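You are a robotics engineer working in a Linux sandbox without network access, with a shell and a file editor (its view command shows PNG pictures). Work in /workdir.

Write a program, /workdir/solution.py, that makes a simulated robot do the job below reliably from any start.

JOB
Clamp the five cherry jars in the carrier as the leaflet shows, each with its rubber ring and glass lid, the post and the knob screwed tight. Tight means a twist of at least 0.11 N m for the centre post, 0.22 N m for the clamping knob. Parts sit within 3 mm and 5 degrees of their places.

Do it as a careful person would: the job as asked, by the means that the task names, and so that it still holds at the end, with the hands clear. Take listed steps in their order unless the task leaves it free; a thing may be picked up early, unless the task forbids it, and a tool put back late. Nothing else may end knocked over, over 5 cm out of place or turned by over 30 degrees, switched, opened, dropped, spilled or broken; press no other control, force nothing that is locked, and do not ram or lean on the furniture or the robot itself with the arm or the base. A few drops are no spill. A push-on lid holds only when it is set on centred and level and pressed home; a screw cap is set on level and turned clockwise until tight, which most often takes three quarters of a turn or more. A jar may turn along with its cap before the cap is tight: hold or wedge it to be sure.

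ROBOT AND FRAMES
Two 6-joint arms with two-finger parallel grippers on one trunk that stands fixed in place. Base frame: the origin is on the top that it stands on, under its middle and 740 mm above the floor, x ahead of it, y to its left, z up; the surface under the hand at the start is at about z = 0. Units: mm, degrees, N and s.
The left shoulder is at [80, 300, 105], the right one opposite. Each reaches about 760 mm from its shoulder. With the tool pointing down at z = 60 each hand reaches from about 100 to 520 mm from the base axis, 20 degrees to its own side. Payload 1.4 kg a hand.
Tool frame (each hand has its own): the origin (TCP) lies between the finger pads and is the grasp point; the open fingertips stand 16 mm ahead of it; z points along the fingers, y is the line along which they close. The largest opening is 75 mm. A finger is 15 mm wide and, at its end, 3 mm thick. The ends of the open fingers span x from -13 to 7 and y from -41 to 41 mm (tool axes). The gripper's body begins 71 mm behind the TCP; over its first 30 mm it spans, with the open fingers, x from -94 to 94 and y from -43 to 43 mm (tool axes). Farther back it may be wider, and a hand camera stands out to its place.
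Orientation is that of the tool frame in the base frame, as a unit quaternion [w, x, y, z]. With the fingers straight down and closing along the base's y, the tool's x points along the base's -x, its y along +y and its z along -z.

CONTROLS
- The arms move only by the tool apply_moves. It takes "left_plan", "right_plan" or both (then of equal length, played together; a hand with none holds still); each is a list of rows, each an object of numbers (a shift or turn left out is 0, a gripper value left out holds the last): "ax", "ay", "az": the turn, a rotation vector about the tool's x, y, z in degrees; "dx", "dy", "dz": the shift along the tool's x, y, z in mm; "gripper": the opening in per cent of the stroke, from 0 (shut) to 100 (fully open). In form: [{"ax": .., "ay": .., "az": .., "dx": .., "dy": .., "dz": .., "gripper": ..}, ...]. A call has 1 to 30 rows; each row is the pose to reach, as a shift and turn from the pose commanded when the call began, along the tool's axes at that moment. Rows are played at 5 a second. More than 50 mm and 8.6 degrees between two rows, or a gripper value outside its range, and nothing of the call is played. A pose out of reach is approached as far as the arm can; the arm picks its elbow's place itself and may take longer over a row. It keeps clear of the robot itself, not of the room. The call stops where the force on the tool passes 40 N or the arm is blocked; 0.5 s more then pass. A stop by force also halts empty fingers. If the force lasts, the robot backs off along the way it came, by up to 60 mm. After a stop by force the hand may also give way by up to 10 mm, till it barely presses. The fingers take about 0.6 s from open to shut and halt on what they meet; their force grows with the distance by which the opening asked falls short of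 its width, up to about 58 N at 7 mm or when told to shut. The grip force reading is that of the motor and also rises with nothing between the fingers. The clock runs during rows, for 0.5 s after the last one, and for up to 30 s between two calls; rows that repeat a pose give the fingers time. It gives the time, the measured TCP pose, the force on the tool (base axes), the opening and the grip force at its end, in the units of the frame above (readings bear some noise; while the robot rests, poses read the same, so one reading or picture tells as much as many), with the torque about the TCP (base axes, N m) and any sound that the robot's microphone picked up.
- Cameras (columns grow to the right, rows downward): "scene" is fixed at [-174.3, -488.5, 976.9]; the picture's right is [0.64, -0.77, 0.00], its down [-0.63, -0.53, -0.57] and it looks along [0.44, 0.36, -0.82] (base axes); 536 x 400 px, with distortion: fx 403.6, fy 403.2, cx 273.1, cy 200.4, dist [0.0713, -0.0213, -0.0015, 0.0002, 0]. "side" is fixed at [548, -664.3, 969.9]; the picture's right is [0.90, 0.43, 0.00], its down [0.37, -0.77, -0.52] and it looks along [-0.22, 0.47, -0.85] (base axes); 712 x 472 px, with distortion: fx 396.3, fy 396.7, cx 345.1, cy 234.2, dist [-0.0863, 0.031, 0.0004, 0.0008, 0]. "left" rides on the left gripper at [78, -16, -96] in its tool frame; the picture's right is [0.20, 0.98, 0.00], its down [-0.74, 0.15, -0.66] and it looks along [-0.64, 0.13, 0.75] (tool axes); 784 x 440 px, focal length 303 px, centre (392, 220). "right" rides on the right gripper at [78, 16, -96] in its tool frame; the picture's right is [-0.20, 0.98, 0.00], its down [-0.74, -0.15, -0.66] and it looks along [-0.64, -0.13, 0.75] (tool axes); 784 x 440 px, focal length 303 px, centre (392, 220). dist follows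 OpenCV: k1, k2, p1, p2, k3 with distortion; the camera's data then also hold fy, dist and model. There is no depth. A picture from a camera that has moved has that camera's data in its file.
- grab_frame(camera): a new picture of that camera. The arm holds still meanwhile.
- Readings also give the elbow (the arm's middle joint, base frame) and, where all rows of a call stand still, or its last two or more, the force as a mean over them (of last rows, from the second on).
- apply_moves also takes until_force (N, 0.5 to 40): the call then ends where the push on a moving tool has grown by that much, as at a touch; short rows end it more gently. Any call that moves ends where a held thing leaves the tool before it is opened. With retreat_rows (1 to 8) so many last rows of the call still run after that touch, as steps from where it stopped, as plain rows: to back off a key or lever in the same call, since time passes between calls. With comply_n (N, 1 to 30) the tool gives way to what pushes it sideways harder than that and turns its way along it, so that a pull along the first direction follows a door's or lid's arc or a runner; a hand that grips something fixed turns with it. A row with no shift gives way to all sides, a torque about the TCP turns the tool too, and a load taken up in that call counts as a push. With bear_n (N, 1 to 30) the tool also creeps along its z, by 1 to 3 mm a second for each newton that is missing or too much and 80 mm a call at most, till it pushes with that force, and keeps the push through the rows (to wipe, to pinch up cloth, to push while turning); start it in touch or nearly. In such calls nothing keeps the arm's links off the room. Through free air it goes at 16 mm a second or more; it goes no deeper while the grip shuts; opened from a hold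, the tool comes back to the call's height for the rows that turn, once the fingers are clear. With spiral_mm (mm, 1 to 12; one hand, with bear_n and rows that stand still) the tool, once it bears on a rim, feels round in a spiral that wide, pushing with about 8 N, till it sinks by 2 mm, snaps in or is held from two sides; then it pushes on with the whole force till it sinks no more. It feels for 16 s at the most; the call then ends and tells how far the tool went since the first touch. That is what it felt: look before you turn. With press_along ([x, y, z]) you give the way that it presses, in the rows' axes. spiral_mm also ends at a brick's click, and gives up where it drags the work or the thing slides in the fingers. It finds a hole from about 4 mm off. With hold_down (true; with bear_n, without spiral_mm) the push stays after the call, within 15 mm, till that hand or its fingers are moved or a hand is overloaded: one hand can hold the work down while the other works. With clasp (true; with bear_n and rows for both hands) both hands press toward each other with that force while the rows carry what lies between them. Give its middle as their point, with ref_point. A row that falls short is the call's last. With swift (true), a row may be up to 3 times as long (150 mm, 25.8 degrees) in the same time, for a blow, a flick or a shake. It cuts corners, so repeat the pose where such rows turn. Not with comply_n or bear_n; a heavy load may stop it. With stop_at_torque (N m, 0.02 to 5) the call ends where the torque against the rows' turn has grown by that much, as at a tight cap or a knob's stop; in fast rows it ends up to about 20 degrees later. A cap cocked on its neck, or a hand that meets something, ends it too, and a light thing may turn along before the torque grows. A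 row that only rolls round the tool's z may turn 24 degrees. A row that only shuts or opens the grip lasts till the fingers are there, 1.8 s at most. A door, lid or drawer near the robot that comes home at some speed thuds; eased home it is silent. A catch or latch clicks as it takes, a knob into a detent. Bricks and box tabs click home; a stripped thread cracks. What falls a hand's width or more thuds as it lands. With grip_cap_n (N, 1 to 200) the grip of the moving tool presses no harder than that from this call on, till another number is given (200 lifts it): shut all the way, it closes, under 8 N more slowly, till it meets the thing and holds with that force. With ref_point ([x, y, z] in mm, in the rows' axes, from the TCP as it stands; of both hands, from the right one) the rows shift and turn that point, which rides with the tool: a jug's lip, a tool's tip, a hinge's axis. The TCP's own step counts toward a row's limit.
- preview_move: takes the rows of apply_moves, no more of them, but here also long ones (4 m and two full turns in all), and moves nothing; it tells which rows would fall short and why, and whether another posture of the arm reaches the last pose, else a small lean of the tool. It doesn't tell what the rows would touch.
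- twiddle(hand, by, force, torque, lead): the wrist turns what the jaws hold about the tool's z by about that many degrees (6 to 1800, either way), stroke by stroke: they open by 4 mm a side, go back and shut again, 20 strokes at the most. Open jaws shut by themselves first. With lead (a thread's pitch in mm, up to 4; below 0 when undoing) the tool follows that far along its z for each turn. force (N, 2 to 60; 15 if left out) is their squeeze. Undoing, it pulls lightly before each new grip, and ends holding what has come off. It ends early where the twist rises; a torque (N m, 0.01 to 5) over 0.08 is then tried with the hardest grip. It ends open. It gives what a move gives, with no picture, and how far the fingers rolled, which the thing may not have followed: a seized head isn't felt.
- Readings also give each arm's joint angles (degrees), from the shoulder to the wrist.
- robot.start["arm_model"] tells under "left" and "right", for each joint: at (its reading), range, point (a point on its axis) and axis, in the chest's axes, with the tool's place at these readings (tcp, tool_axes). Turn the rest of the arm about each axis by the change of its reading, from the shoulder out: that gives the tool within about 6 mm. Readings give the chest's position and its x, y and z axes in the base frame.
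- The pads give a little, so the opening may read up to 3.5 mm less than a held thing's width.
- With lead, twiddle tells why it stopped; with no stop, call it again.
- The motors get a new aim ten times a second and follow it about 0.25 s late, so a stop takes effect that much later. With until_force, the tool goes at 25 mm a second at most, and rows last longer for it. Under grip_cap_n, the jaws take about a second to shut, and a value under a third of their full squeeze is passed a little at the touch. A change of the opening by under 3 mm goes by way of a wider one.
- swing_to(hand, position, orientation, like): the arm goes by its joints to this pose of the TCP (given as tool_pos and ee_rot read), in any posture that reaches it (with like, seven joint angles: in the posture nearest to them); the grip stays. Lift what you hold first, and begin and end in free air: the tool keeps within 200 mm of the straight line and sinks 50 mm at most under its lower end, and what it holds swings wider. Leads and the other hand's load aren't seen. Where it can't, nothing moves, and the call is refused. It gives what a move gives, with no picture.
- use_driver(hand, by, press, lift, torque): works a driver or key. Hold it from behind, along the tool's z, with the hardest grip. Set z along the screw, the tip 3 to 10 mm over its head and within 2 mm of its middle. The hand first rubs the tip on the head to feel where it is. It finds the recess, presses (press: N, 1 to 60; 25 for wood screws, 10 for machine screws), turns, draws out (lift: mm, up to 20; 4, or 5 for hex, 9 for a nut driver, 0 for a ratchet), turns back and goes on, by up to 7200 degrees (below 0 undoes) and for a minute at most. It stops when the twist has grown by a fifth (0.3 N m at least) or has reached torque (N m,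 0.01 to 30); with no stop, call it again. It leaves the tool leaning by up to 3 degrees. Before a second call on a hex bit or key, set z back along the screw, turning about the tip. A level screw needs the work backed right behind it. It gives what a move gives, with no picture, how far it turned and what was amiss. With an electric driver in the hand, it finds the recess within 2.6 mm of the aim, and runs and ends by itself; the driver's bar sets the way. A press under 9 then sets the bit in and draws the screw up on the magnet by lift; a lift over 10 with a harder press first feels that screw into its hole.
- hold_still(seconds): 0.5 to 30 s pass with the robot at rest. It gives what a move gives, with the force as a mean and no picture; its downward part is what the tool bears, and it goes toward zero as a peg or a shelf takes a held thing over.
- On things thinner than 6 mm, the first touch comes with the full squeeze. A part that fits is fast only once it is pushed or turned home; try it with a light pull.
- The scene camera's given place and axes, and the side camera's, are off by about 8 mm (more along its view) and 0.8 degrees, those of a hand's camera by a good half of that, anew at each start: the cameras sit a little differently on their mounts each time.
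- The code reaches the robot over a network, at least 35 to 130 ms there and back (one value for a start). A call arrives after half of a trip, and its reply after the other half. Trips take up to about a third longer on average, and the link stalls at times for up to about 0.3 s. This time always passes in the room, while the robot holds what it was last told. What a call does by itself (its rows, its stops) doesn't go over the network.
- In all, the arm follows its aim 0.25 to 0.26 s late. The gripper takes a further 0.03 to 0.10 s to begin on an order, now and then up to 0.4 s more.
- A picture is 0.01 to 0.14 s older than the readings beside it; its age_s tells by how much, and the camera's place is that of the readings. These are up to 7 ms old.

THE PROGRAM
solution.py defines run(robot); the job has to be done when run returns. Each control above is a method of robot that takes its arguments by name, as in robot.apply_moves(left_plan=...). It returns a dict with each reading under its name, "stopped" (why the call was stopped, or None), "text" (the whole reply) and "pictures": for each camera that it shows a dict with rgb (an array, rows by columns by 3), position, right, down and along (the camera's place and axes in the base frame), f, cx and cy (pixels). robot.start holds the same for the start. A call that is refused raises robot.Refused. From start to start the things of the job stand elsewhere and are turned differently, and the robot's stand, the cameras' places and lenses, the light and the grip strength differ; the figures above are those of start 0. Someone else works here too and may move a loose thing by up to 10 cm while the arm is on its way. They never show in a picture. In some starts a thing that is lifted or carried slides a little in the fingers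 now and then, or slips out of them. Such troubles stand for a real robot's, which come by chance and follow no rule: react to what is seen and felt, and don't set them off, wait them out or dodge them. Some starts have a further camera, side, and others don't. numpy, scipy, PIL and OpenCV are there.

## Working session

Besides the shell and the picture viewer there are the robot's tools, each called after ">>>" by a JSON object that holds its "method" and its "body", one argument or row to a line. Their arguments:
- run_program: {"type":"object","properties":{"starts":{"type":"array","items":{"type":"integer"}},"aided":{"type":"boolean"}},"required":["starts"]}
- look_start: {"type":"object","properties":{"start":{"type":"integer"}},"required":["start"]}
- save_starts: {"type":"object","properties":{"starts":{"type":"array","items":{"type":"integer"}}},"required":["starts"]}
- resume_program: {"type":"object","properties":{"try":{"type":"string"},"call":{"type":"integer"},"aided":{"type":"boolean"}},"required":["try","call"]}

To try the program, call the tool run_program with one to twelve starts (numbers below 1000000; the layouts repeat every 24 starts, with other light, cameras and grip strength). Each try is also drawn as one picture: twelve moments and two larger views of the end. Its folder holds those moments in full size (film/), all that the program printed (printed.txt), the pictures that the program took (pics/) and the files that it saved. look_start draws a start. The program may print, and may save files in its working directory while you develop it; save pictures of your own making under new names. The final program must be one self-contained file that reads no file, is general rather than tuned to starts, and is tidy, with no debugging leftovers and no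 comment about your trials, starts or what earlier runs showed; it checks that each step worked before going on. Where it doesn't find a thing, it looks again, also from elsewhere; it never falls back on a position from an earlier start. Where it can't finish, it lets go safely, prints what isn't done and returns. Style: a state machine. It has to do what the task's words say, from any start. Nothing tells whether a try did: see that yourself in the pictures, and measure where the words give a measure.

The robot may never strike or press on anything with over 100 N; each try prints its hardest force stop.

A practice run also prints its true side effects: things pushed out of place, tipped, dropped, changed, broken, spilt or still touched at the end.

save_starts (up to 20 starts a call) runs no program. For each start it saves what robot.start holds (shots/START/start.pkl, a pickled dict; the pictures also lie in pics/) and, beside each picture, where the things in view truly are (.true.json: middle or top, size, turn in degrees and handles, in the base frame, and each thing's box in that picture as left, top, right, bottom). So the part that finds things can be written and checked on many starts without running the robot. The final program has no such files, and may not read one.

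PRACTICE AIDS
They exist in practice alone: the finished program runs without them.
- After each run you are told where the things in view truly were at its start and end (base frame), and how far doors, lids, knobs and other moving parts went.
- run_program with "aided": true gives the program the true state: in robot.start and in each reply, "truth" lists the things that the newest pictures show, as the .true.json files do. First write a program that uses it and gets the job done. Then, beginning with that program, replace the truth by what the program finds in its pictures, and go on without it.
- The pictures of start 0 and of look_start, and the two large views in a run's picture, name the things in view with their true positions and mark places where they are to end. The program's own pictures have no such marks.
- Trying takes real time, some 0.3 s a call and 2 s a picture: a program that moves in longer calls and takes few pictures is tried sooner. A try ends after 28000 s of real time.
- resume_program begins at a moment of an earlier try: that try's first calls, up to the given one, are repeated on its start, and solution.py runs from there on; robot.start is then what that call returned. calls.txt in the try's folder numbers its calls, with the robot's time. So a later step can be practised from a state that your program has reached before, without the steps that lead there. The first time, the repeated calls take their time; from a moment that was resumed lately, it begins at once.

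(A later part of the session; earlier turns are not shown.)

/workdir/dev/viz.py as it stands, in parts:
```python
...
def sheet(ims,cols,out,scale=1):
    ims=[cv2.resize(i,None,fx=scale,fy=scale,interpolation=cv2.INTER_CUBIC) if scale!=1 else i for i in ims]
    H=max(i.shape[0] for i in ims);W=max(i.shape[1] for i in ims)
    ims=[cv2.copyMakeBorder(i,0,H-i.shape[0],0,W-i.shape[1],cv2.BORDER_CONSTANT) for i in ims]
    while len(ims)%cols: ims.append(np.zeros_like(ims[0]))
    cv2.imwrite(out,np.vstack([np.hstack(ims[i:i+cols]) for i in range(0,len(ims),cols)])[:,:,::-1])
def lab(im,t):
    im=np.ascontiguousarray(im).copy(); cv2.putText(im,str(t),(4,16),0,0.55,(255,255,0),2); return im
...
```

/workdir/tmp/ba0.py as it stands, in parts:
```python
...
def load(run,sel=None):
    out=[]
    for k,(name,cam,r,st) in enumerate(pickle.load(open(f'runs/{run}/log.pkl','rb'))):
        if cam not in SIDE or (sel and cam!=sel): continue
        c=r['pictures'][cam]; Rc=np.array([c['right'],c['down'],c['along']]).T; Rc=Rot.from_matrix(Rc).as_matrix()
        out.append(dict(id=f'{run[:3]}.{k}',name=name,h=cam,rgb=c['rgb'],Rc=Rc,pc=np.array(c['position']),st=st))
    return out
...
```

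```bash
cd /workdir && cat src/e_belief.py src/f_scene.py dev/load.py tmp/m1.py
```

```text
# ---------------------------------------------------------------- what is believed about arms and things

class Belief:
    """Kalman filter over small errors. Each owner has some slots and takes its corrections itself."""

    def __init__(self):
        self.covariance = np.zeros((0, 0))
        self.owners = []

    def enrol(self, owner, count):
        self.owners.append(owner)
        self.covariance = np.pad(self.covariance, (0, count))
        return np.arange(len(self.covariance) - count, len(self.covariance))

    def age(self, slots, keep, noise):
        """Keep so much of the old errors in these slots and add new ones."""
        self.covariance[slots] *= keep
        self.covariance[:, slots] *= keep
        self.covariance[np.ix_(slots, slots)] += noise

    def spread(self, A):
        return A @ self.covariance @ A.T

    def update(self, A, information, pull):
        cross = self.covariance @ A.T
        gain = cross @ np.linalg.inv(np.eye(len(A)) + information @ A @ cross)
        self.covariance -= gain @ information @ cross.T
        self.covariance = (self.covariance + self.covariance.T) / 2
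        correction = gain @ pull
        for owner in self.owners:
            owner.correct(correction[owner.slots])


class Arm:
    """Where a tool truly is, given its motors' readings."""

    # Joint zeros, joint gains, sag under weight, shift and tilt of the base, shift of the tool, and a passing rest.
    ZERO, GAIN, SAG, BASE, TOOL, REST = (slice(6 * i, 6 * i + 6) for i in range(6))
    MEAN = np.array([0, .45, .5, .5, 0, 0, 0, 0, 0, 0, -.3, 0, 0, 0, 0, 0, 0, 0,
                     3, 0, -.5, 0, -.9, 0, 0, 0, 0, 0, 0, 0, 0, 0, 0, 0, 0, 0])
    SIGMA = np.array([.6, .6, .7, 2.2, 2, 2.2, .15, .3, .3, .3, .3, .2, 0, .5, .5, 1, 1.5, 0,
                      12, 8, 2.5, .25, .4, 0, .7, .7, .9, .1, .1, 0, .5, .5, .5, .1, .1, .1])
    USUAL = np.array([0., 24.7, 75., 80., 0., 0.])

    def __init__(self, belief, hand):
        self.belief, self.hand, self.errors = belief, hand, self.MEAN.astype(float)
        self.slots = belief.enrol(self, len(self.MEAN))
        self.q, self.gap, self.held = self.USUAL, 75., None
        self.mount, self.tints = nominal_mount(hand), []
        self.usual_levers = self.levers(self.USUAL)
        belief.age(self.slots, 0, np.diag(self.SIGMA ** 2))

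    def trust_usual_posture(self):
        """The readings are about right for the TCP's place in the usual posture."""
        read = forward(self.hand, self.USUAL)
        A = (adjoint(shift(*-read[:3, 3])) @ self.jacobian(self.USUAL))[:3]
        self.belief.update(A, np.eye(3) / 2.5 ** 2, (read - self.true_pose(self.USUAL))[:3, 3] / 2.5 ** 2)

    def correct(self, correction):
        self.errors = self.errors + correction

    def axes(self, q):
        """Direction of each joint's axis, a point on it, and the tool's pose."""
        frames = links(self.hand, q)
        directions = [sign * frame[..., :3, axis] for frame, axis, sign
                      in zip(frames, (Z, Y, Y, Y, X, Z), (1, 1, 1, 1, -1, -1))]
        return np.stack(directions, -2), np.stack([frame[..., :3, 3] for frame in frames[:6]], -2), frames[6]

    def levers(self, q):
        """Lever of the hand's weight about each joint, in units of 300 mm."""
        directions, origins, tool = self.axes(q)
        return np.cross(apply(tool, np.array([[-40., 0., -90.]])) - origins, directions)[..., 2] / 300

    def terms(self, q):
        return np.ones_like(q), np.radians(q - self.USUAL), self.levers(q) - self.usual_levers

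    def joint_errors(self, q):
        return sum(term * self.errors[part] for term, part in zip(self.terms(q), (self.ZERO, self.GAIN, self.SAG)))

    def outer_errors(self):
        """Small poses before and after the chain of joints."""
        base = shift(*base_of(self.hand))
        return base @ pose_of(self.errors[self.BASE]) @ inv(base), pose_of(self.errors[self.TOOL] + self.errors[self.REST])

    def true_pose(self, q):
        before, after = self.outer_errors()
        return before @ forward(self.hand, q + self.joint_errors(q)) @ after

    def joints_for(self, T):
        """The readings at which the tool truly is at T."""
        before, after = self.outer_errors()
        q = inverse(self.hand, inv(before) @ T @ inv(after))
        return q - self.joint_errors(q - self.errors[self.ZERO])

    @property
    def pose(self):
        return self.true_pose(self.q)

    def jacobian(self, q=None):
        q = self.q if q is None else q
        directions, origins, tool = self.axes(q)
        turns = np.c_[np.radians(np.cross(origins, directions)), directions].T
        J = np.zeros((6, len(self.belief.covariance)))
        J[:, self.slots] = np.hstack([turns * term for term in self.terms(q)]
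                                     + [adjoint(shift(*base_of(self.hand))), adjoint(tool), adjoint(tool)])
        return J

    def moved_to(self, q):
        keep = np.exp(-norm(q - self.q) / 20 - .02)
        self.errors[self.REST] *= keep
        self.belief.age(self.slots[self.REST], keep, np.diag((1 - keep ** 2) * self.SIGMA[self.REST] ** 2))
        self.q = q


class Thing:
    """A part or other object; its pose is kept in the frame of what carries it (None for the table)."""

    def __init__(self, belief, kind, pose, sigma, parent=None):
        self.belief, self.kind = belief, kind
        self.slots = belief.enrol(self, 6)
        self.sightings = self.misses = 0.
        self.seen = self.fitted = False
        self.put(pose, sigma, parent)

    def put(self, local, sigma, parent=None):
        """Start afresh at a pose in the parent's frame; sigma is along the parent's axes."""
        self.local, self.parent = local, parent
        self.belief.age(self.slots, 0, self.noise(sigma))

    def noise(self, sigma):
        A = np.kron(np.eye(2), self.local[:3, :3].T)
        return A @ np.diag(np.square(sigma)) @ A.T

    def loosen(self, sigma):
        self.belief.age(self.slots, 1, self.noise(sigma))

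    def correct(self, correction):
        self.local = self.local @ pose_of(correction)

    @property
    def pose(self):
        return self.local if self.parent is None else self.parent.pose @ self.local

    @property
    def at(self):
        return self.pose[:3, 3]

    def jacobian(self):
        J = np.zeros((6, len(self.belief.covariance))) if self.parent is None else self.parent.jacobian()
        J[:, self.slots] += adjoint(self.pose)
        return J


# ---------------------------------------------------------------- finding and following things in pictures

TABLE_STEP, TABLE_CORNER, TABLE_SIZE = 2.5, np.array([-120., -900.]), (370, 720)

# Per kind: height at which it shows best from above, inner and outer radius there, radius that tells its turn.
FOOTPRINTS = {"carrier": (22, 28, 34, POCKET_RADIUS), "ring": (2, 23, 29, 33), "lid": (9, 0, 27, 0),
              "star": (6, 0, 22, 45), "jar": (45, 0, 24, 0), "washer": (7, 0, 12, 0), "knob": (17, 0, 17, 0),
              "stand": (10, 0, 26, 0)}


def flat(xy, yaw=0.):
    """Sigma of a thing that stays level on what it stands on."""
    return [xy, xy, 0, 0, 0, yaw]


def from_above(image, camera, height):
    """The image laid onto a level plane, with x along its columns and y along its rows."""
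    plane = inv(camera)[:3] @ np.array([[TABLE_STEP, 0, TABLE_CORNER[0]], [0, TABLE_STEP, TABLE_CORNER[1]],
                                        [0, 0, height], [0, 0, 1]])
    lens = np.array([[FOCAL, 0, CENTRE[0]], [0, FOCAL, CENTRE[1]], [0, 0, 1]])
    laid = cv2.warpPerspective(image, lens @ plane, TABLE_SIZE, flags=cv2.INTER_LINEAR | cv2.WARP_INVERSE_MAP)
    depth = plane[2, 0] * np.arange(TABLE_SIZE[0]) + plane[2, 1] * np.arange(TABLE_SIZE[1])[:, None] + plane[2, 2]
    return laid * ((depth > 40) & (depth < 640))


def band(inner, outer):
    """Averaging kernel over a circular band, and the direction of each of its cells."""
    reach = int(outer / TABLE_STEP) + 1
    y, x = np.mgrid[-reach:reach + 1, -reach:reach + 1] * TABLE_STEP
    cells = (np.hypot(x, y) >= inner) & (np.hypot(x, y) <= outer)
    return cells / cells.sum(), np.arctan2(y, x)


def candidates(picture, camera, kind, floor):
    """Poses at which the picture suggests a thing of this kind standing on that level, best first."""
    height, inner, outer, turn_radius = FOOTPRINTS[kind]
    kernel, direction = band(inner, outer)
    yaws = np.arange(0, PERIOD[kind], 4.) if turn_radius else np.zeros(1)
    spokes = polar(turn_radius / TABLE_STEP, yaws[:, None] + np.arange(0, 360, PERIOD[kind] or 360)).transpose(1, 2, 0)
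    if kind == "carrier":
        laid = from_above(np.log(picture.smooth.mean(2) + 40), camera, floor + height)
        gx, gy = cv2.Scharr(laid, -1, 1, 0) / 32, cv2.Scharr(laid, -1, 0, 1) / 32
        energy = gx ** 2 + gy ** 2 + 3e-4
        laid = (cv2.filter2D((gx ** 2 - gy ** 2) / energy, -1, kernel * np.cos(2 * direction))
                + cv2.filter2D(2 * gx * gy / energy, -1, kernel * np.sin(2 * direction)))
        laid = cv2.dilate(laid, np.ones((3, 3), np.uint8))
        response = np.max([np.mean([np.roll(laid, -np.round(spoke[::-1]).astype(int), (0, 1)) for spoke in five], 0)
                           for five in spokes], 0)
    else:
        laid = from_above(picture.map(kind) * ~picture.hidden, camera, floor + height)
        response = cv2.filter2D(laid, -1, kernel) - cv2.filter2D(laid, -1, band(outer + 5, outer + 12)[0])
    response = blurred(response, 1)
    peaks = np.argwhere((response == cv2.dilate(response, np.ones((17, 17), np.uint8))) & (response > .2))
    for row, column in sorted(peaks, key=lambda peak: -response[tuple(peak)])[:2 + 2 * COUNT[kind]]:
        yaw = yaws[sample(laid, spokes + [column, row]).sum(1).argmax()]
        yield upright([*(TABLE_CORNER + TABLE_STEP * np.array([column, row])), floor], yaw)


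class Scene:
    """The arms and things as far as the hand cameras have shown them."""

    def __init__(self):
        self.belief = Belief()
        self.arms = {hand: Arm(self.belief, hand) for hand in SIDE}
        for arm in self.arms.values():
            arm.trust_usual_posture()
        self.things = []

    def all(self, kind):
        return [thing for thing in self.things if thing.kind == kind]

    def one(self, kind):
        return next(iter(self.all(kind)), None)

    def add(self, kind, pose, sigma, parent=None):
        self.things.append(Thing(self.belief, kind, pose, sigma, parent))
        return self.things[-1]

    def forget(self, thing):
        self.things = [other for other in self.things if thing not in (other, other.parent)]
        self.belief.owners.remove(thing)

    def picture_of(self, arm, shot):
        """A Picture for a camera's reply; the arm is taken to the readings that came with it."""
        camera = shift(*shot["position"])
        camera[:3, :3] = Rotation.from_matrix(np.transpose([shot["right"], shot["down"], shot["along"]])).as_matrix()
        arm.moved_to(inverse(arm.hand, camera @ inv(nominal_mount(arm.hand))))
        picture = Picture(shot["rgb"], np.median(arm.tints, 0) if arm.tints else None)
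        picture.hidden = finger_mask(arm.mount, arm.gap)
        return picture

    def link(self, arm, thing):
        """Matrix from the filter's errors to the step of a thing against the arm's camera."""
        return adjoint(inv(thing.pose)) @ (thing.jacobian() - arm.jacobian())

    def fit(self, arm, picture, kind, pose, covariance, skip=None):
        view = inv(arm.pose @ arm.mount)
        T = view @ pose
        middle, size = apply(T, np.array([[0, 0, HEIGHT[kind] / 2]]))[0], np.hypot(RADIUS[kind], HEIGHT[kind] / 2)
        others = []
        for other in self.things:
            if other is not skip and other.sightings >= other.misses:
                place = view @ other.pose
                centre = apply(place, np.array([[0, 0, HEIGHT[other.kind] / 2]]))[0]
                reach = np.hypot(RADIUS[other.kind], HEIGHT[other.kind] / 2)
                along = np.clip(centre @ middle / (middle @ middle), 0, 1)
                if norm(centre - along * middle) < reach + size * along:
                    others.append((other.kind, place))
        return Fit(picture, kind, T, covariance, others)

    def measure(self, arm, picture, thing, doubt=None):
        """Fit a thing where it is expected, or within doubt (a sigma) of there; a good fit corrects the belief."""
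        A = self.link(arm, thing)
        covariance = self.belief.spread(A) + (0 if doubt is None else thing.noise(doubt))
        fit = self.fit(arm, picture, thing.kind, thing.pose, covariance, thing)
        if fit.good:
            if doubt is not None:
                thing.loosen(doubt)
            self.belief.update(A, fit.information, fit.pull)
            thing.sightings += fit.quality * fit.outline.share
            thing.seen = True
        return fit

    def follow(self, arm, picture):
        """Measure all known things in the picture, the ones that show best first."""
        view = inv(arm.pose @ arm.mount)
        places = {thing: (view @ thing.pose)[:3, 3] for thing in self.things}
        for thing in sorted(self.things, key=lambda thing: norm(places[thing]) * TRICKY.get(thing.kind, 1)):
            thing.seen = False
            if norm(places[thing]) < 560 + RADIUS[thing.kind] and places[thing][2] > -RADIUS[thing.kind]:
                fit = self.measure(arm, picture, thing)
                if not fit.good and fit.outline.share > .7:
                    thing.misses += .3

    def discover(self, arm, picture, kinds):
        """Add the things of these kinds that the picture shows and that are not known yet."""
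        found = []
        for kind in kinds:
            floor = RACK_HEIGHT if kind == "ring" else 0.
            for pose in candidates(picture, arm.pose @ arm.mount, kind, floor):
                near = [thing for thing in self.all(kind) if norm((thing.at - pose[:3, 3])[:2]) < 45]
                if any(thing.seen for thing in near) or not on_table(pose[:3, 3]):
                    continue
                for thing in near:
                    self.things.remove(thing)
                doubt = flat(7 if kind == "jar" else 4, 4 if PERIOD[kind] else 0)
                thing = self.add(kind, pose, np.add(doubt, [0, 0, 1.5, .7, .7, 0]))
                A = self.link(arm, thing)
                fit = self.fit(arm, picture, kind, pose, thing.noise(np.add(doubt, [0, 0, 4, 1, 1, 0])), thing)
                self.things += near
                if not fit.good or fit.outline.share < .55:
                    self.forget(thing)
                    continue
                if near:
                    self.forget(thing)
                    thing = near[0]
                    thing.local, A = pose, None
                thing.put(pose, np.add(flat(50, 30 if PERIOD[kind] else 0), [0, 0, .1, .05, .05, 0]))
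                self.belief.update(self.link(arm, thing), fit.information, fit.pull)
                thing.sightings += fit.quality * fit.outline.share
                thing.seen = True
                found.append(thing)
        return found


def on_table(point):
    """Whether a place is within the arms' reach and clear of the robot's own feet."""
    reach = min(norm((point - base_of(hand))[:2]) for hand in SIDE)
    return 80 < reach < 720 and norm(point[:2]) > 70
import os; os.environ['OMP_NUM_THREADS']='1'; os.environ['OPENBLAS_NUM_THREADS']='1'
import json,pickle,time,glob,sys
for _f in ('src/a_kin.py','src/b_solids.py','dev/dims.py','src/d_picture.py','src/e_belief.py','src/f_scene.py','dev/viz.py'): exec(compile(open('/workdir/'+_f).read(),_f,'exec'))
np.set_printoptions(precision=2,suppress=True,linewidth=170)
def draw(im,ol,scale=1,col=None):
    for (x,y),s in zip(ol.pixels,ol.coloured): cv2.circle(im,(int(round((x+.5)*scale-.5)),int(round((y+.5)*scale-.5))),0 if scale<2.5 else 1,col or((0,255,255) if s else (255,0,255)),-1)
def crop(rgb,ols,t='',S=380):
    p=np.vstack([o.pixels for o in ols]); c=(p.min(0)+p.max(0))/2; w=max((p.max(0)-p.min(0)).max()*1.25,50); k=S/w
    im=cv2.warpAffine(rgb,np.array([[k,0,S/2-k*c[0]],[0,k,S/2-k*c[1]]]),(S,S),flags=cv2.INTER_CUBIC)
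    for o in ols:
        for q,s in zip(o.pixels,o.coloured): cv2.circle(im,tuple(np.round((q-c)*k+S/2).astype(int).tolist()),1 if k>2 else 0,(0,255,255) if s else (255,0,255),-1)
    return lab(im,t)
def cam_of(p):
    T=shift(*p['position']); T[:3,:3]=Rotation.from_matrix(np.array([p['right'],p['down'],p['along']]).T).as_matrix(); return T
def truth_things(tr):
    out=[]
    for t in tr:
        k=t['name'].split()[1]; p=np.array(list(t['centre'][:2])+[t['foot_top_z'][0]],float); y=t['yaw']
        if k=='ring': p[:2]-=polar(4.5,y)
        if k in('carrier','star'): y+=90
        out.append((k,upright(p,y)))
    return out
def adj(T):
    A=np.zeros((6,6)); R=T[:3,:3]; A[:3,:3]=A[3:,3:]=R; A[:3,3:]=np.radians(np.cross(T[:3,3],R.T).T); return A
exec(open('dev/load.py').read())
def survey(run,log=None):
    V,tr=pickle.load(open(run+'/survey.pkl','rb')); sc=Scene()
    for h,arm in sc.arms.items():
        pics=[Picture(v['pic']['rgb']) for v in V if v['hand']==h]; arm.tints=[p.tint for p in pics]; arm.mount=find_mount(h,pics,74.9)
    for v in V:
        arm=sc.arms[v['hand']]; pic=sc.picture_of(arm,v['pic']); sc.follow(arm,pic); sc.discover(arm,pic,FOOTPRINTS)
    for t in sc.things: t.misses=0
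    for v in V:
        arm=sc.arms[v['hand']]; v['P']=pic=sc.picture_of(arm,v['pic']); sc.follow(arm,pic); v['q']=arm.q
    return sc,V,truth_things(tr)
if __name__=='__main__':
  for run in sorted(glob.glob('runs/009_*'))[int(sys.argv[1])::2]:
    t0=time.time(); sc,V,OB=survey(run); print(run,round(time.time()-t0))
    for k in FOOTPRINTS:
        L=sorted(sc.all(k),key=lambda t:t.misses-t.sightings); tr=[T for kk,T in OB if kk==k]
        print('  ',k,' '.join((f"{min(norm((t.at-T[:3,3])[:2]) for T in tr):.1f}" if tr else f"({t.at[0]:.0f},{t.at[1]:.0f})")+f"[{t.sightings:.1f}/{t.misses:.1f}]" for t in L),end=';')
    print()
```

View /workdir/start0/pics/000_scene.png

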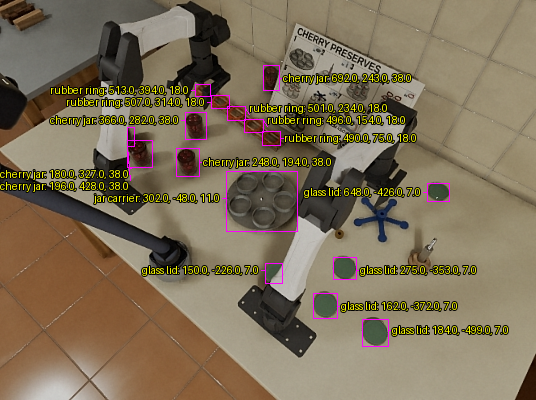

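View /workdir/start0/pics/000_right.png

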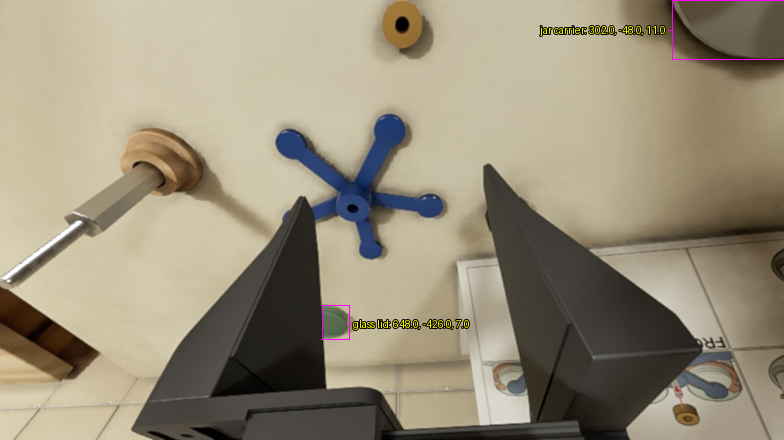

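```bash
cd /workdir && cat solution.py | tail -45; cat dev/viz.py dev/x1.py tmp/g1.py tmp/ba3.py tmp/col0.py; ls runs runs/00[1-4]*/pics | head -120; cat tmp/o1.txt
```

```text
def joint_room(q):
    """Degrees to the nearest joint limit; a nearly stretched elbow counts as one."""
    room = np.minimum((q - Q_LOW).min(-1), (Q_HIGH - q).min(-1))
    return np.nan_to_num(np.minimum(room, q[..., 2] - 30), nan=-99.)


import pickle
class B:
    def __init__(s,robot):
        s.r=robot; s.st=robot.start; s.cmd={h:s.pose(h) for h in SIDE}; s.log=[]
    def pose(s,h):
        T=shift(*s.st[h+'_tool_pos']); T[:3,:3]=Rotation.from_quat(np.roll(s.st[h+'_ee_rot'],-1)).as_matrix(); return T
    def rows(s,h,Ts,tag='',grip=None,**kw):
        rows=[dict(zip(('dx','dy','dz','ax','ay','az'),map(float,vector_of(inv(s.cmd[h])@T)))) for T in Ts]
        if grip is not None:
            for r in rows: r['gripper']=grip
        s.st=s.r.apply_moves(**{h+'_plan':rows},**kw); s.cmd[h]=Ts[-1]
        s.log.append((tag,h,Ts[-1],s.pose(h),{k:v for k,v in s.st.items() if k not in('truth','pictures')}))
        if s.st['stopped'] or 'out of reach' in s.st['text']: print('STOP',tag,s.st['stopped']); s.cmd[h]=s.pose(h)
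    def joint(s,h,q,tag='',hold=1):
        q0=inverse(h,s.cmd[h]); n=int(np.ceil(np.abs(q-q0).max()/3.))+0
        Ts=[forward(h,q0+(q-q0)*i/n) for i in list(range(1,n+1))+[n]*hold]
        for i in range(0,len(Ts),30): s.rows(h,Ts[i:i+30],tag)

SV=[(25,-12,78,70,0,0),(22,0,95,80,-45,90),(0,15,75,82,-45,90),(-6,-16,104,83,10,85),(-30,8,85,82,-45,90),(-58,-3,95,83,-42,90),(-88,12,72,82,-40,105),(-45,-18,104,83,-10,-85),(-6,15,78,81,44,-105)]
def go(b,h,q):
    q0=inverse(h,b.cmd[h])
    for n in range(2,200):
        Ts=forward(h,np.linspace(q0,q,n)); v=vector_of(inv(Ts[:-1])@Ts[1:])
        if norm(v[:,:3]).max()<45 and norm(v[:,3:]).max()<8: break
    Ts=list(Ts[1:])+[Ts[-1]]*2
    for i in range(0,len(Ts),30): b.rows(h,Ts[i:i+30])
def run(robot):
    b=B(robot); out=[]
    M={'right':np.ones(6),'left':np.array([-1,1,1,1,-1,-1])}
    for h in SIDE:
        go(b,h,np.array([inverse(h,b.cmd[h])[0],-5,72,70,0,0])); go(b,h,M[h]*[-45,-15,80,70,0,0])
    for h in SIDE:
        for q in SV:
            go(b,h,M[h]*q); r=robot.grab_frame(camera=h)
            out.append(dict(hand=h,pic=r['pictures'][h],st={k:v for k,v in b.st.items() if k not in('truth','pictures')}))
        go(b,h,M[h]*[-45,-15,80,70,0,0])
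    pickle.dump((out,robot.start['truth']),open('survey.pkl','wb'))
import cv2, numpy as np, pickle
def sheet(ims,cols,out,scale=1):
    ims=[cv2.resize(i,None,fx=scale,fy=scale,interpolation=cv2.INTER_CUBIC) if scale!=1 else i for i in ims]
    H=max(i.shape[0] for i in ims);W=max(i.shape[1] for i in ims)
    ims=[cv2.copyMakeBorder(i,0,H-i.shape[0],0,W-i.shape[1],cv2.BORDER_CONSTANT) for i in ims]
    while len(ims)%cols: ims.append(np.zeros_like(ims[0]))
    cv2.imwrite(out,np.vstack([np.hstack(ims[i:i+cols]) for i in range(0,len(ims),cols)])[:,:,::-1])
def lab(im,t):
    im=np.ascontiguousarray(im).copy(); cv2.putText(im,str(t),(4,16),0,0.55,(255,255,0),2); return im
def plot(series,title='',W=320,H=260,line=True):
    im=np.full((H,W,3),255,np.uint8); xs=np.concatenate([np.asarray(s[0],float) for s in series]); ys=np.concatenate([np.asarray(s[1],float) for s in series])
    x0,x1,y0,y1=np.nanmin(xs),np.nanmax(xs)+1e-9,np.nanmin(ys),np.nanmax(ys)+1e-9
    f=lambda x,y:(int(10+(x-x0)/(x1-x0)*(W-20)),int(H-16-(y-y0)/(y1-y0)*(H-40)))
    if y0<0<y1: cv2.line(im,f(x0,0),f(x1,0),(200,200,200))
    if x0<0<x1: cv2.line(im,f(0,y0),f(0,y1),(200,200,200))
    for (x,y),c in zip(series,[(0,0,220),(220,0,0),(0,150,0),(0,0,0),(200,0,200),(0,180,180)]*3):
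        p=[f(a,b) for a,b in zip(x,y) if np.isfinite(a+b)]
        for a in p: cv2.circle(im,a,2,c,-1)
        if line: cv2.polylines(im,[np.array(p)],False,c)
    cv2.putText(im,f'{title} y {y0:.2f}..{y1:.2f}',(2,12),0,.42,(0,0,0)); cv2.putText(im,f'x {x0:.2f}..{x1:.2f}',(2,H-3),0,.42,(0,0,0)); return im
import pickle
class B:
    def __init__(s,robot):
        s.r=robot; s.st=robot.start; s.cmd={h:s.pose(h) for h in SIDE}; s.log=[]
    def pose(s,h):
        T=shift(*s.st[h+'_tool_pos']); T[:3,:3]=Rotation.from_quat(np.roll(s.st[h+'_ee_rot'],-1)).as_matrix(); return T
    def rows(s,h,Ts,tag='',grip=None,**kw):
        rows=[dict(zip(('dx','dy','dz','ax','ay','az'),map(float,vector_of(inv(s.cmd[h])@T)))) for T in Ts]
        if grip is not None:
            for r in rows: r['gripper']=grip
        s.st=s.r.apply_moves(**{h+'_plan':rows},**kw); s.cmd[h]=Ts[-1]
        s.log.append((tag,h,Ts[-1],s.pose(h),{k:v for k,v in s.st.items() if k not in('truth','pictures')}))
        if s.st['stopped'] or 'out of reach' in s.st['text']: print('STOP',tag,s.st['stopped']); s.cmd[h]=s.pose(h)
    def joint(s,h,q,tag='',hold=1):
        q0=inverse(h,s.cmd[h]); n=int(np.ceil(np.abs(q-q0).max()/3.))+0
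        Ts=[forward(h,q0+(q-q0)*i/n) for i in list(range(1,n+1))+[n]*hold]
        for i in range(0,len(Ts),30): s.rows(h,Ts[i:i+30],tag)
def run(robot):
    b=B(robot); rng=np.random.default_rng(0)
    for h,q0 in (('right',np.array([-5,22,78,76,0,0.])),('left',np.array([10,-5,105,70,10,60.]))):
        b.joint(h,q0)
        for v in np.r_[np.arange(.2,1.7,.2),np.arange(1.4,-1.7,-.2),np.arange(-1.4,.1,.2)]:
            b.rows(h,[forward(h,q0+v)],'sweep')
        b.joint(h,q0+[6,-6,-6,-6,6,6],'big',0)
        for i in range(4): b.rows(h,[b.cmd[h]],'wait')
        for k in range(40):
            b.joint(h,q0+rng.uniform(-1,1,6)*[25,8,8,8,15,30]-[0,8,8,0,0,0],'rand',k%3)
            for j in range(3): b.rows(h,[forward(h,inverse(h,b.cmd[h])+rng.normal(0,.6,6))],'small')
    pickle.dump(b.log,open('log.pkl','wb'))
exec(open('dev/load.py').read())
V,OB,D=pickle.load(open('tmp/ba3.pkl','rb'))
logs={r[:3]:pickle.load(open(f'runs/{r}/log.pkl','rb')) for r in('004_start0','005_start0')}
MASK={h:cv2.dilate((cv2.imread(f'tmp/mean_{h}.png',0)<90).astype(np.uint8),np.ones((11,11)))>0 for h in SIDE}
for v in V:
    l=logs[v['id'][:3]][int(v['id'][4:])]; v['name']=l[0]; v['rgb']=l[2]['pictures'][v['h']]['rgb']; v['T']=shift(*v['p']); v['T'][:3,:3]=v['R']
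    v['pic']=Picture(v['rgb']); v['pic'].hidden=MASK[v['h']]
if __name__=='__main__':
  ims=[]
  for v in V:
    for o in OB:
        if o['kind']!=v['name'] and not(o['kind']=='stand' and v['name']=='post'): continue
        T=inv(v['T'])@upright(o['p'],o['yaw'])
        if norm(T[:3,3])>300 or norm(project(T[:3,3])-[392,130])>150: continue
        t=time.time(); f=Fit(v['pic'],o['kind'],T@pose_of([3,-3,1,0,0,0]),np.diag([5,5,3,1,1,15 if o['kind']=='post' else 3])**2)
        if f.quality: ims.append(crop(v['rgb'],[f.outline],f'{f.edge:.2f} {f.colour:.2f} {f.agreement:.2f} {time.time()-t:.2f}s',270))
  sheet(ims[:42],7,'tmp/a.png')
__name__='x'
exec(open('/workdir/tmp/ba1.py').read())
a,OB=pickle.load(open('tmp/ba2.pkl','rb'))
for v,(R,p,q) in zip(V,a): v['R'],v['p'],v['q']=R,p,q; v['R0'],v['p0']=R.copy(),p.copy()
V=[v for v in V if v['name']!='leaf']
OB[0]['yaw']+=90
for o in OB[-2:]: o['p'][:2]=[422,-490]
OB[-5]['p'][:2]=[468,-342]
D=dict(DIM); KEYS=[k for k in D if k not in('az0','jz0','bb','wb','hb')]
D0=dict(D)
def measure(reach,S):
    M=[]
    for vi,v in enumerate(V):
        rels=[rel(v,o) for o in OB]
        for oi,o in enumerate(OB):
            R,t=rels[oi]
            if t[2]<30 or t[2]>800: continue
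            oth=[(S[b['kind']],)+rels[j] for j,b in enumerate(OB) if j!=oi and np.linalg.norm(rels[j][1])<np.linalg.norm(t)+60 and (rels[j][1]@t)/np.linalg.norm(t)/np.linalg.norm(rels[j][1])>.85]
            i,uv,n,sil=outline(S[o['kind']],R,t,MASK[v['h']],oth)
            if len(i)<10: continue
            if o['kind'] in('carrier','post') and t[2]>330: continue
            d,ok=find_edges(v,o['kind'],uv,n,sil,max(2,min(reach,reach*200/t[2])))
            if ok.sum()<8: continue
            M.append((vi,oi,i[ok],(uv+d[:,None]*n)[ok],n[ok]))
    return M
def step(M,dims,c):
    S=shapes(D); nv=len(V)*6; no=len(OB)*3; N=nv+no+len(KEYS)
    H=np.zeros((N,N)); g=np.zeros(N); Sd={k:shapes({**D,k:D[k]+.01}) for k in KEYS} if dims else {}
    stats={}
    for vi,oi,i,uv,n in M:
        v,o=V[vi],OB[oi]; R,t=rel(v,o); oo=-R.T@t
        X=all_edges(S[o['kind']],oo)[0][i]; Xc=X@R.T+t; P=project(Xc)
        r=((P-uv)*n).sum(1); G=np.c_[n*F,-((P-C)*n).sum(1)]/Xc[:,2:]
        Gw=G@v['R'].T; Xw=Xc@v['R'].T
        J=[-Gw,-np.cross(Xw,Gw)*np.pi/180,Gw[:,:2],np.cross(X@Rz(o['yaw']).T,Gw)[:,2:]*np.pi/180]; idx=list(range(vi*6,vi*6+6))+list(range(nv+oi*3,nv+oi*3+3))
        for j,k in enumerate(KEYS):
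            if not dims or k[0] not in dict(carrier='cs',jar='j',lid='l',ring='r',star='hap',washer='w',knob='k',stand='b',post='xt')[o['kind']]: continue
            dX=(all_edges(Sd[k][o['kind']],oo)[0][i]-X)/.01
            J.append(((dX@R.T)*G).sum(1)[:,None]); idx.append(nv+no+j)
        J=np.hstack(J); w=1/(1+(r/c)**2)**2*min(1,200/t[2])*(.3 if o['kind'] in('jar','stand') else 1)
        H[np.ix_(idx,idx)]+=J.T@(J*w[:,None]); g[idx]+=J.T@(w*r); stats.setdefault(o['kind'],[]).append(np.abs(r))
    pr=np.r_[np.concatenate([np.r_[v['p']-v['p0'],Rot.from_matrix(v['R']@v['R0'].T).as_rotvec(degrees=True)] for v in V]),np.concatenate([np.r_[o['p'][:2]-(o['p0'][:2] if o['p0'] is not None else o['p'][:2]),0] for o in OB]),[D[k]-D0[k] for k in KEYS]]
    W=np.r_[np.tile([1/8**2]*3+[1/2**2]*3,len(V)),np.concatenate([[30 if o['p0'] is not None else .01]*2+[.01] for o in OB]),[1e4 if k in('cR','ch','hh','lh2') else .1 for k in KEYS]]
    x=-np.linalg.solve(H+np.diag(W),g+W*pr); cov=np.linalg.inv(H+np.diag(W))
    for vi,v in enumerate(V):
        v['p']=v['p']+x[vi*6:vi*6+3]; v['R']=Rot.from_rotvec(x[vi*6+3:vi*6+6],degrees=True).as_matrix()@v['R']; v['cov']=cov[vi*6:vi*6+6,vi*6:vi*6+6]
    for oi,o in enumerate(OB): o['p'][:2]+=x[nv+oi*3:nv+oi*3+2]; o['yaw']+=x[nv+oi*3+2]
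    if dims:
        for j,k in enumerate(KEYS): D[k]+=x[nv+no+j]
    return {k:round(float(np.median(np.concatenate(s))),2) for k,s in stats.items()}
for it,reach in enumerate([20,20,16,14,12,10,8,8,6,6,5,4,4,3,3,3,3]):
    M=measure(reach,shapes(D))
    for k in range(2): st=step(M,it>3,max(reach*.6,1.5))
    print(reach,st)
print({k:round(float(v),2) for k,v in D.items()})
for o in OB: print(o['kind'],o['p'],round(o['yaw'],1),None if o['p0'] is None else (o['p']-o['p0'])[:2],end='|')
pickle.dump(([{k:v[k] for k in('R','p','q','cov','h','id','Rc','pc','st')} for v in V],OB,D),open('tmp/ba3.pkl','wb'))
S=shapes(D)
sheet([draw(V[i],S)[:300,150:630] for i in (0,2,4,8,11,14,15,19,22,25,29,30)],4,'tmp/a.png')
def finger_points():
    rows=[(16,-4.4,2.8),(9,-11,4),(2,-17,5),(-5,-23,6.3),(-11,-29,7.4),(-24,-40,12.5),(-36,-53,17.5),(-48,-70,22.5),(-60,-94,24.3),(-72,-94,24.3)]
    return np.array([[x,y,z] for z,xr,t in rows for x in np.linspace(xr,7,2+int((7-xr)/14)) for y in (0,t)])
FP=finger_points()
def hand_balls(h,gap):
    f=np.c_[FP+[0,gap/2,0],np.zeros(len(FP))]
    body=[[x,y,-85,14] for x in (-75,-44,-12) for y in (-38,0,38)]+[[-44,0,z,34] for z in (-110,-140,-166)]+[[82,-16*SIDE[h],-100,20],[50,-10*SIDE[h],-102,8],[20,-5*SIDE[h],-106,8]]
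    return np.vstack([f,f*[1,-1,1,1],body])
def balls(h,q,gap=75):
    L=links(h,q); B=hand_balls(h,gap); P=apply(L[6],B[:,:3])
    o=[l[...,None,:3,3] for l in L]
    arm=[o[3]]+[o[2]+(o[3]-o[2])*f for f in (0,.25,.5,.75)]+[o[1]+(o[2]-o[1])*f for f in (.35,.7)]
    return np.concatenate([P]+arm,-2),np.r_[B[:,3],50,50,38,38,38,42,42]
def clearance(h,q,cyl,extra=None):
    P,r=balls(h,q)
    d=np.hypot(P[...,None,0]-cyl[:,0],P[...,None,1]-cyl[:,1])-cyl[:,2]; z=P[...,None,2]-cyl[:,3]
    c=np.minimum((np.hypot(np.maximum(d,0),np.maximum(z,0))+np.minimum(np.maximum(d,z),0)).min(-1),P[...,2])
    if extra is not None: c=np.minimum(c,extra(P))
    return (c-r).min(-1)
runs:
003_start0
004_start0
005_start0
007_start0
007_start3
008_start0
008_start3
009_start24
009_start27
009_start28
009_start29
009_start30
009_start33
009_start37
009_start38
009_start40
009_start42
009_start44
009_start46

runs/003_start0/pics:
000_left.json
000_left.png
000_right.json
000_right.png
000_scene.json
000_scene.png
000_side.json
000_side.png
002_right.json
002_right.png
004_right.json
004_right.png
006_right.json
006_right.png
008_right.json
008_right.png
011_right.json
011_right.png
013_right.json
013_right.png
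015_right.json
015_right.png
016_scene.json
016_scene.png

runs/004_start0/pics:
000_left.json
000_left.png
000_right.json
000_right.png
000_scene.json
000_scene.png
000_side.json
000_side.png
002_right.json
002_right.png
007_right.json
007_right.png
012_right.json
012_right.png
017_right.json
017_right.png
022_right.json
022_right.png
024_right.json
024_right.png
027_right.json
027_right.png
032_right.json
032_right.png
037_right.json
037_right.png
039_right.json
039_right.png
044_right.json
044_right.png
049_right.json
049_right.png
054_right.json
054_right.png
056_right.json
056_right.png
062_right.json
062_right.png
067_right.json
067_right.png
072_right.json
072_right.png
077_right.json
077_right.png
082_right.json
082_right.png
085_right.json
085_right.png
090_right.json
090_right.png
095_right.json
095_right.png
097_right.json
097_right.png
100_right.json
100_right.png
102_right.json
102_right.png
104_right.json
104_right.png
108_right.json
108_right.png
111_left.json
111_left.png
116_left.json
116_left.png
121_left.json
121_left.png
123_left.json
123_left.png
128_left.json
128_left.png
runs/009_start27 27
   carrier 6.0[7.6/0.9];   ring 5.7[7.8/0.3] 6.1[7.6/0.3] 5.7[6.3/0.3] 7.3[5.8/0.3] 6.3[5.2/0.3] 160.1[0.1/0.0];   lid 7.7[5.7/0.3] 9.6[5.0/0.0] 12.0[5.0/0.0] 9.7[4.3/0.0] 14.0[4.0/0.0];   star (456,-378)[7.3/0.0];   jar 3.1[2.9/0.0] 4.3[2.0/0.0] 2.7[1.9/0.3] 6.4[0.8/0.3] 4.5[1.1/0.6];   washer (431,-76)[5.7/0.6] (724,-151)[0.8/0.0] (248,159)[0.2/0.9] (418,90)[0.4/1.2];   knob (486,-70)[5.4/0.6] (279,181)[0.4/0.0] (709,-295)[0.6/0.3] (425,326)[0.3/0.9];   stand (394,-510)[3.3/0.3] (285,68)[0.2/0.0] (396,-28)[0.1/1.8];
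runs/009_start29 25
   carrier 2.1[11.3/0.0];   ring 2.0[7.6/0.0] 2.3[7.6/0.0] 1.6[6.3/0.0] 2.1[6.3/0.0] 2.5[6.1/0.0] 172.6[0.2/0.0] 400.9[0.1/0.0];   lid 2.3[7.4/0.0] 1.6[4.9/0.0] 1.6[4.7/0.0] 2.9[4.2/0.0] 2.7[3.3/0.0];   star (465,-328)[7.5/0.0];   jar 1.0[2.8/0.0] 0.7[2.1/0.0] 0.9[1.1/0.0] 1.8[0.8/0.0] 3.6[1.3/0.6] 7.6[0.4/0.3];   washer (85,-82)[6.4/0.0] (732,-74)[1.0/0.3] (513,-54)[0.5/0.6] (511,712)[0.5/0.9];   knob (428,-204)[7.2/0.0] (727,-219)[0.2/0.3] (107,-213)[0.6/0.9] (75,127)[0.7/1.5];   stand (426,-466)[6.1/0.0] (301,240)[0.1/0.0] (426,-209)[0.4/0.9];
runs/009_start33 25
   carrier 3.7[9.7/0.0];   ring 8.2[7.7/0.0] 8.6[7.6/0.0] 9.5[7.3/0.0] 10.8[7.3/0.0] 7.8[7.0/0.0] 272.1[0.1/0.0] 99.2[0.2/0.6];   lid 5.7[8.1/0.0] 7.6[5.5/0.0] 12.9[5.1/0.0] 13.5[3.4/0.0] 9.8[3.2/0.0] 52.6[0.3/0.3];   star (519,-218)[6.2/0.3];   jar 2.5[1.8/0.0] 9.2[1.7/0.0] 3.0[2.2/0.6] 2.4[1.2/0.0] 6.4[1.4/0.6];   washer (412,-309)[8.3/0.0] (680,-80)[0.6/0.9] (172,196)[0.2/1.2];   knob (372,-125)[4.0/1.2] (718,-14)[0.3/0.6];   stand (436,-393)[5.9/0.3] (375,-115)[0.5/0.9] (171,241)[0.5/0.9] (462,-428)[0.4/0.9];
runs/009_start38 22
   carrier 0.9[5.4/0.0];   ring 1.2[6.9/0.0] 2.6[6.2/0.0] 1.7[6.0/0.0] 1.6[5.6/0.0] 2.1[5.6/0.0];   lid 2.4[7.6/0.0] 2.7[4.4/0.0] 2.1[1.9/0.0] 0.9[1.9/0.0] 2.6[1.5/0.0] 53.1[0.2/1.8];   star (478,-620)[5.8/0.0];   jar 2.4[3.9/0.0] 1.9[3.0/0.0] 2.5[2.8/0.0] 1.8[2.2/0.3] 4.7[1.0/0.3];   washer (224,-604)[4.4/0.0] (761,-361)[1.0/0.3] (749,-422)[0.9/0.3];   knob (306,-501)[6.7/0.0] (254,-105)[0.3/1.5];   stand (431,-806)[2.8/0.0] (274,45)[0.7/1.5] (502,-235)[0.2/1.5];
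runs/009_start42 25
   carrier 4.1[8.7/0.0];   ring 1.9[8.7/0.0] 0.5[7.8/0.0] 1.4[7.7/0.0] 0.9[7.3/0.0] 0.2[5.9/0.0] 188.8[0.2/0.0];   lid 3.0[5.5/0.0] 4.0[4.8/0.0] 5.0[4.4/0.0] 7.3[3.2/0.0] 5.4[2.1/0.0];   star (472,-433)[6.9/0.0];   jar 2.7[3.2/0.6] 1.9[2.3/0.0] 2.1[2.1/0.0] 2.4[2.2/0.6] 2.8[1.8/0.3];   washer (240,-534)[5.7/0.0] (732,-196)[0.7/0.0] (670,-134)[0.4/0.9] (472,124)[0.3/1.5];   knob (362,-137)[10.2/0.0] (27,239)[0.2/0.9] (432,-411)[0.1/1.8];   stand (403,-591)[2.3/0.9] (613,196)[0.2/0.0] (359,18)[0.2/0.0];
runs/009_start46 25
   carrier 0.9[12.4/0.0];   ring 1.8[8.2/0.0] 0.5[7.5/0.0] 0.5[7.4/0.0] 1.9[6.2/0.0] 0.5[5.9/0.0] 163.8[0.1/0.0];   lid 1.6[8.3/0.0] 0.9[6.4/0.0] 1.9[5.2/0.0] 1.7[3.8/0.0] 2.6[2.5/0.0];   star 7.0[5.7/0.0];   jar 3.5[1.9/0.0] 1.1[1.6/0.0] 1.5[0.4/0.0] 6.2[0.6/0.3] 101.5[0.1/0.6];   washer (516,46)[8.6/0.0] (730,76)[0.6/0.3] (519,133)[0.1/0.9];   knob (489,-68)[4.9/0.0] (723,-75)[0.4/0.0];   stand (409,-404)[5.5/0.3] (563,794)[0.1/0.0] (487,-67)[0.2/1.2];
```

```bash
cd /workdir && cat > tmp/v1.py <<'E'
exec(open('dev/load.py').read())
logs={r[:3]:pickle.load(open(f'runs/{r}/log.pkl','rb')) for r in('004_start0','005_start0')}
for k,l in logs.items(): print(k,[(i,x[0]) for i,x in enumerate(l)])
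ims=[lab(list(x[2]['pictures'].values())[0]['rgb'],f'{k} {i} {x[0]}') for k,l in logs.items() for i,x in enumerate(l) if x[0]=='leaf']
sheet([i[::-1,::-1] for i in ims][:2],2,'tmp/a.png')
E
timeout 100 python tmp/v1.py
```

```text
004 [(0, 'leaf'), (1, 'leaf'), (2, 'leaf'), (3, 'leaf'), (4, 'leaf'), (5, 'leaf'), (6, 'carrier'), (7, 'carrier'), (8, 'carrier'), (9, 'carrier'), (10, 'knob'), (11, 'knob'), (12, 'knob'), (13, 'star'), (14, 'star'), (15, 'star'), (16, 'star'), (17, 'washer'), (18, 'washer'), (19, 'washer'), (20, 'post'), (21, 'post'), (22, 'post'), (23, 'post'), (24, 'lid'), (25, 'lid'), (26, 'lid'), (27, 'jar'), (28, 'jar'), (29, 'jar'), (30, 'jar'), (31, 'ring'), (32, 'ring'), (33, 'ring'), (34, 'ring'), (35, 'carrier'), (36, 'carrier')]
005 [(0, 'leaf'), (1, 'leaf'), (2, 'leaf'), (3, 'leaf'), (4, 'carrier'), (5, 'carrier'), (6, 'carrier'), (7, 'carrier'), (8, 'knob'), (9, 'knob'), (10, 'knob'), (11, 'star'), (12, 'star'), (13, 'star'), (14, 'star'), (15, 'washer'), (16, 'washer'), (17, 'washer'), (18, 'post'), (19, 'post'), (20, 'post'), (21, 'post'), (22, 'lid'), (23, 'lid'), (24, 'lid')]
```

View /workdir/tmp/a.png

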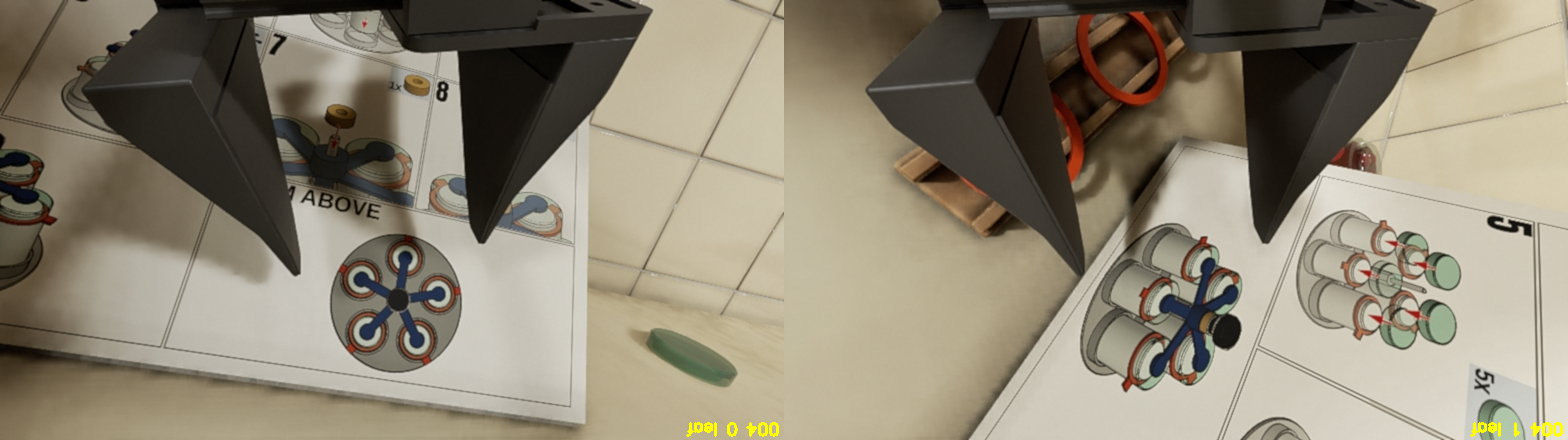

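```bash
cd /workdir && cat > tmp/v2.py <<'E'
exec(open('dev/load.py').read())
logs={r[:3]:pickle.load(open(f'runs/{r}/log.pkl','rb')) for r in('004_start0','005_start0')}
g=lambda k,i:lab(list(logs[k][i][2]['pictures'].values())[0]['rgb'][:300,170:620],f'{k} {i}')
sheet([g('004',i) for i in (31,32,33,34,27,28,20,22,6)],3,'tmp/a.png',1.15)
E
timeout 100 python tmp/v2.py
```

```text
(no output)
```

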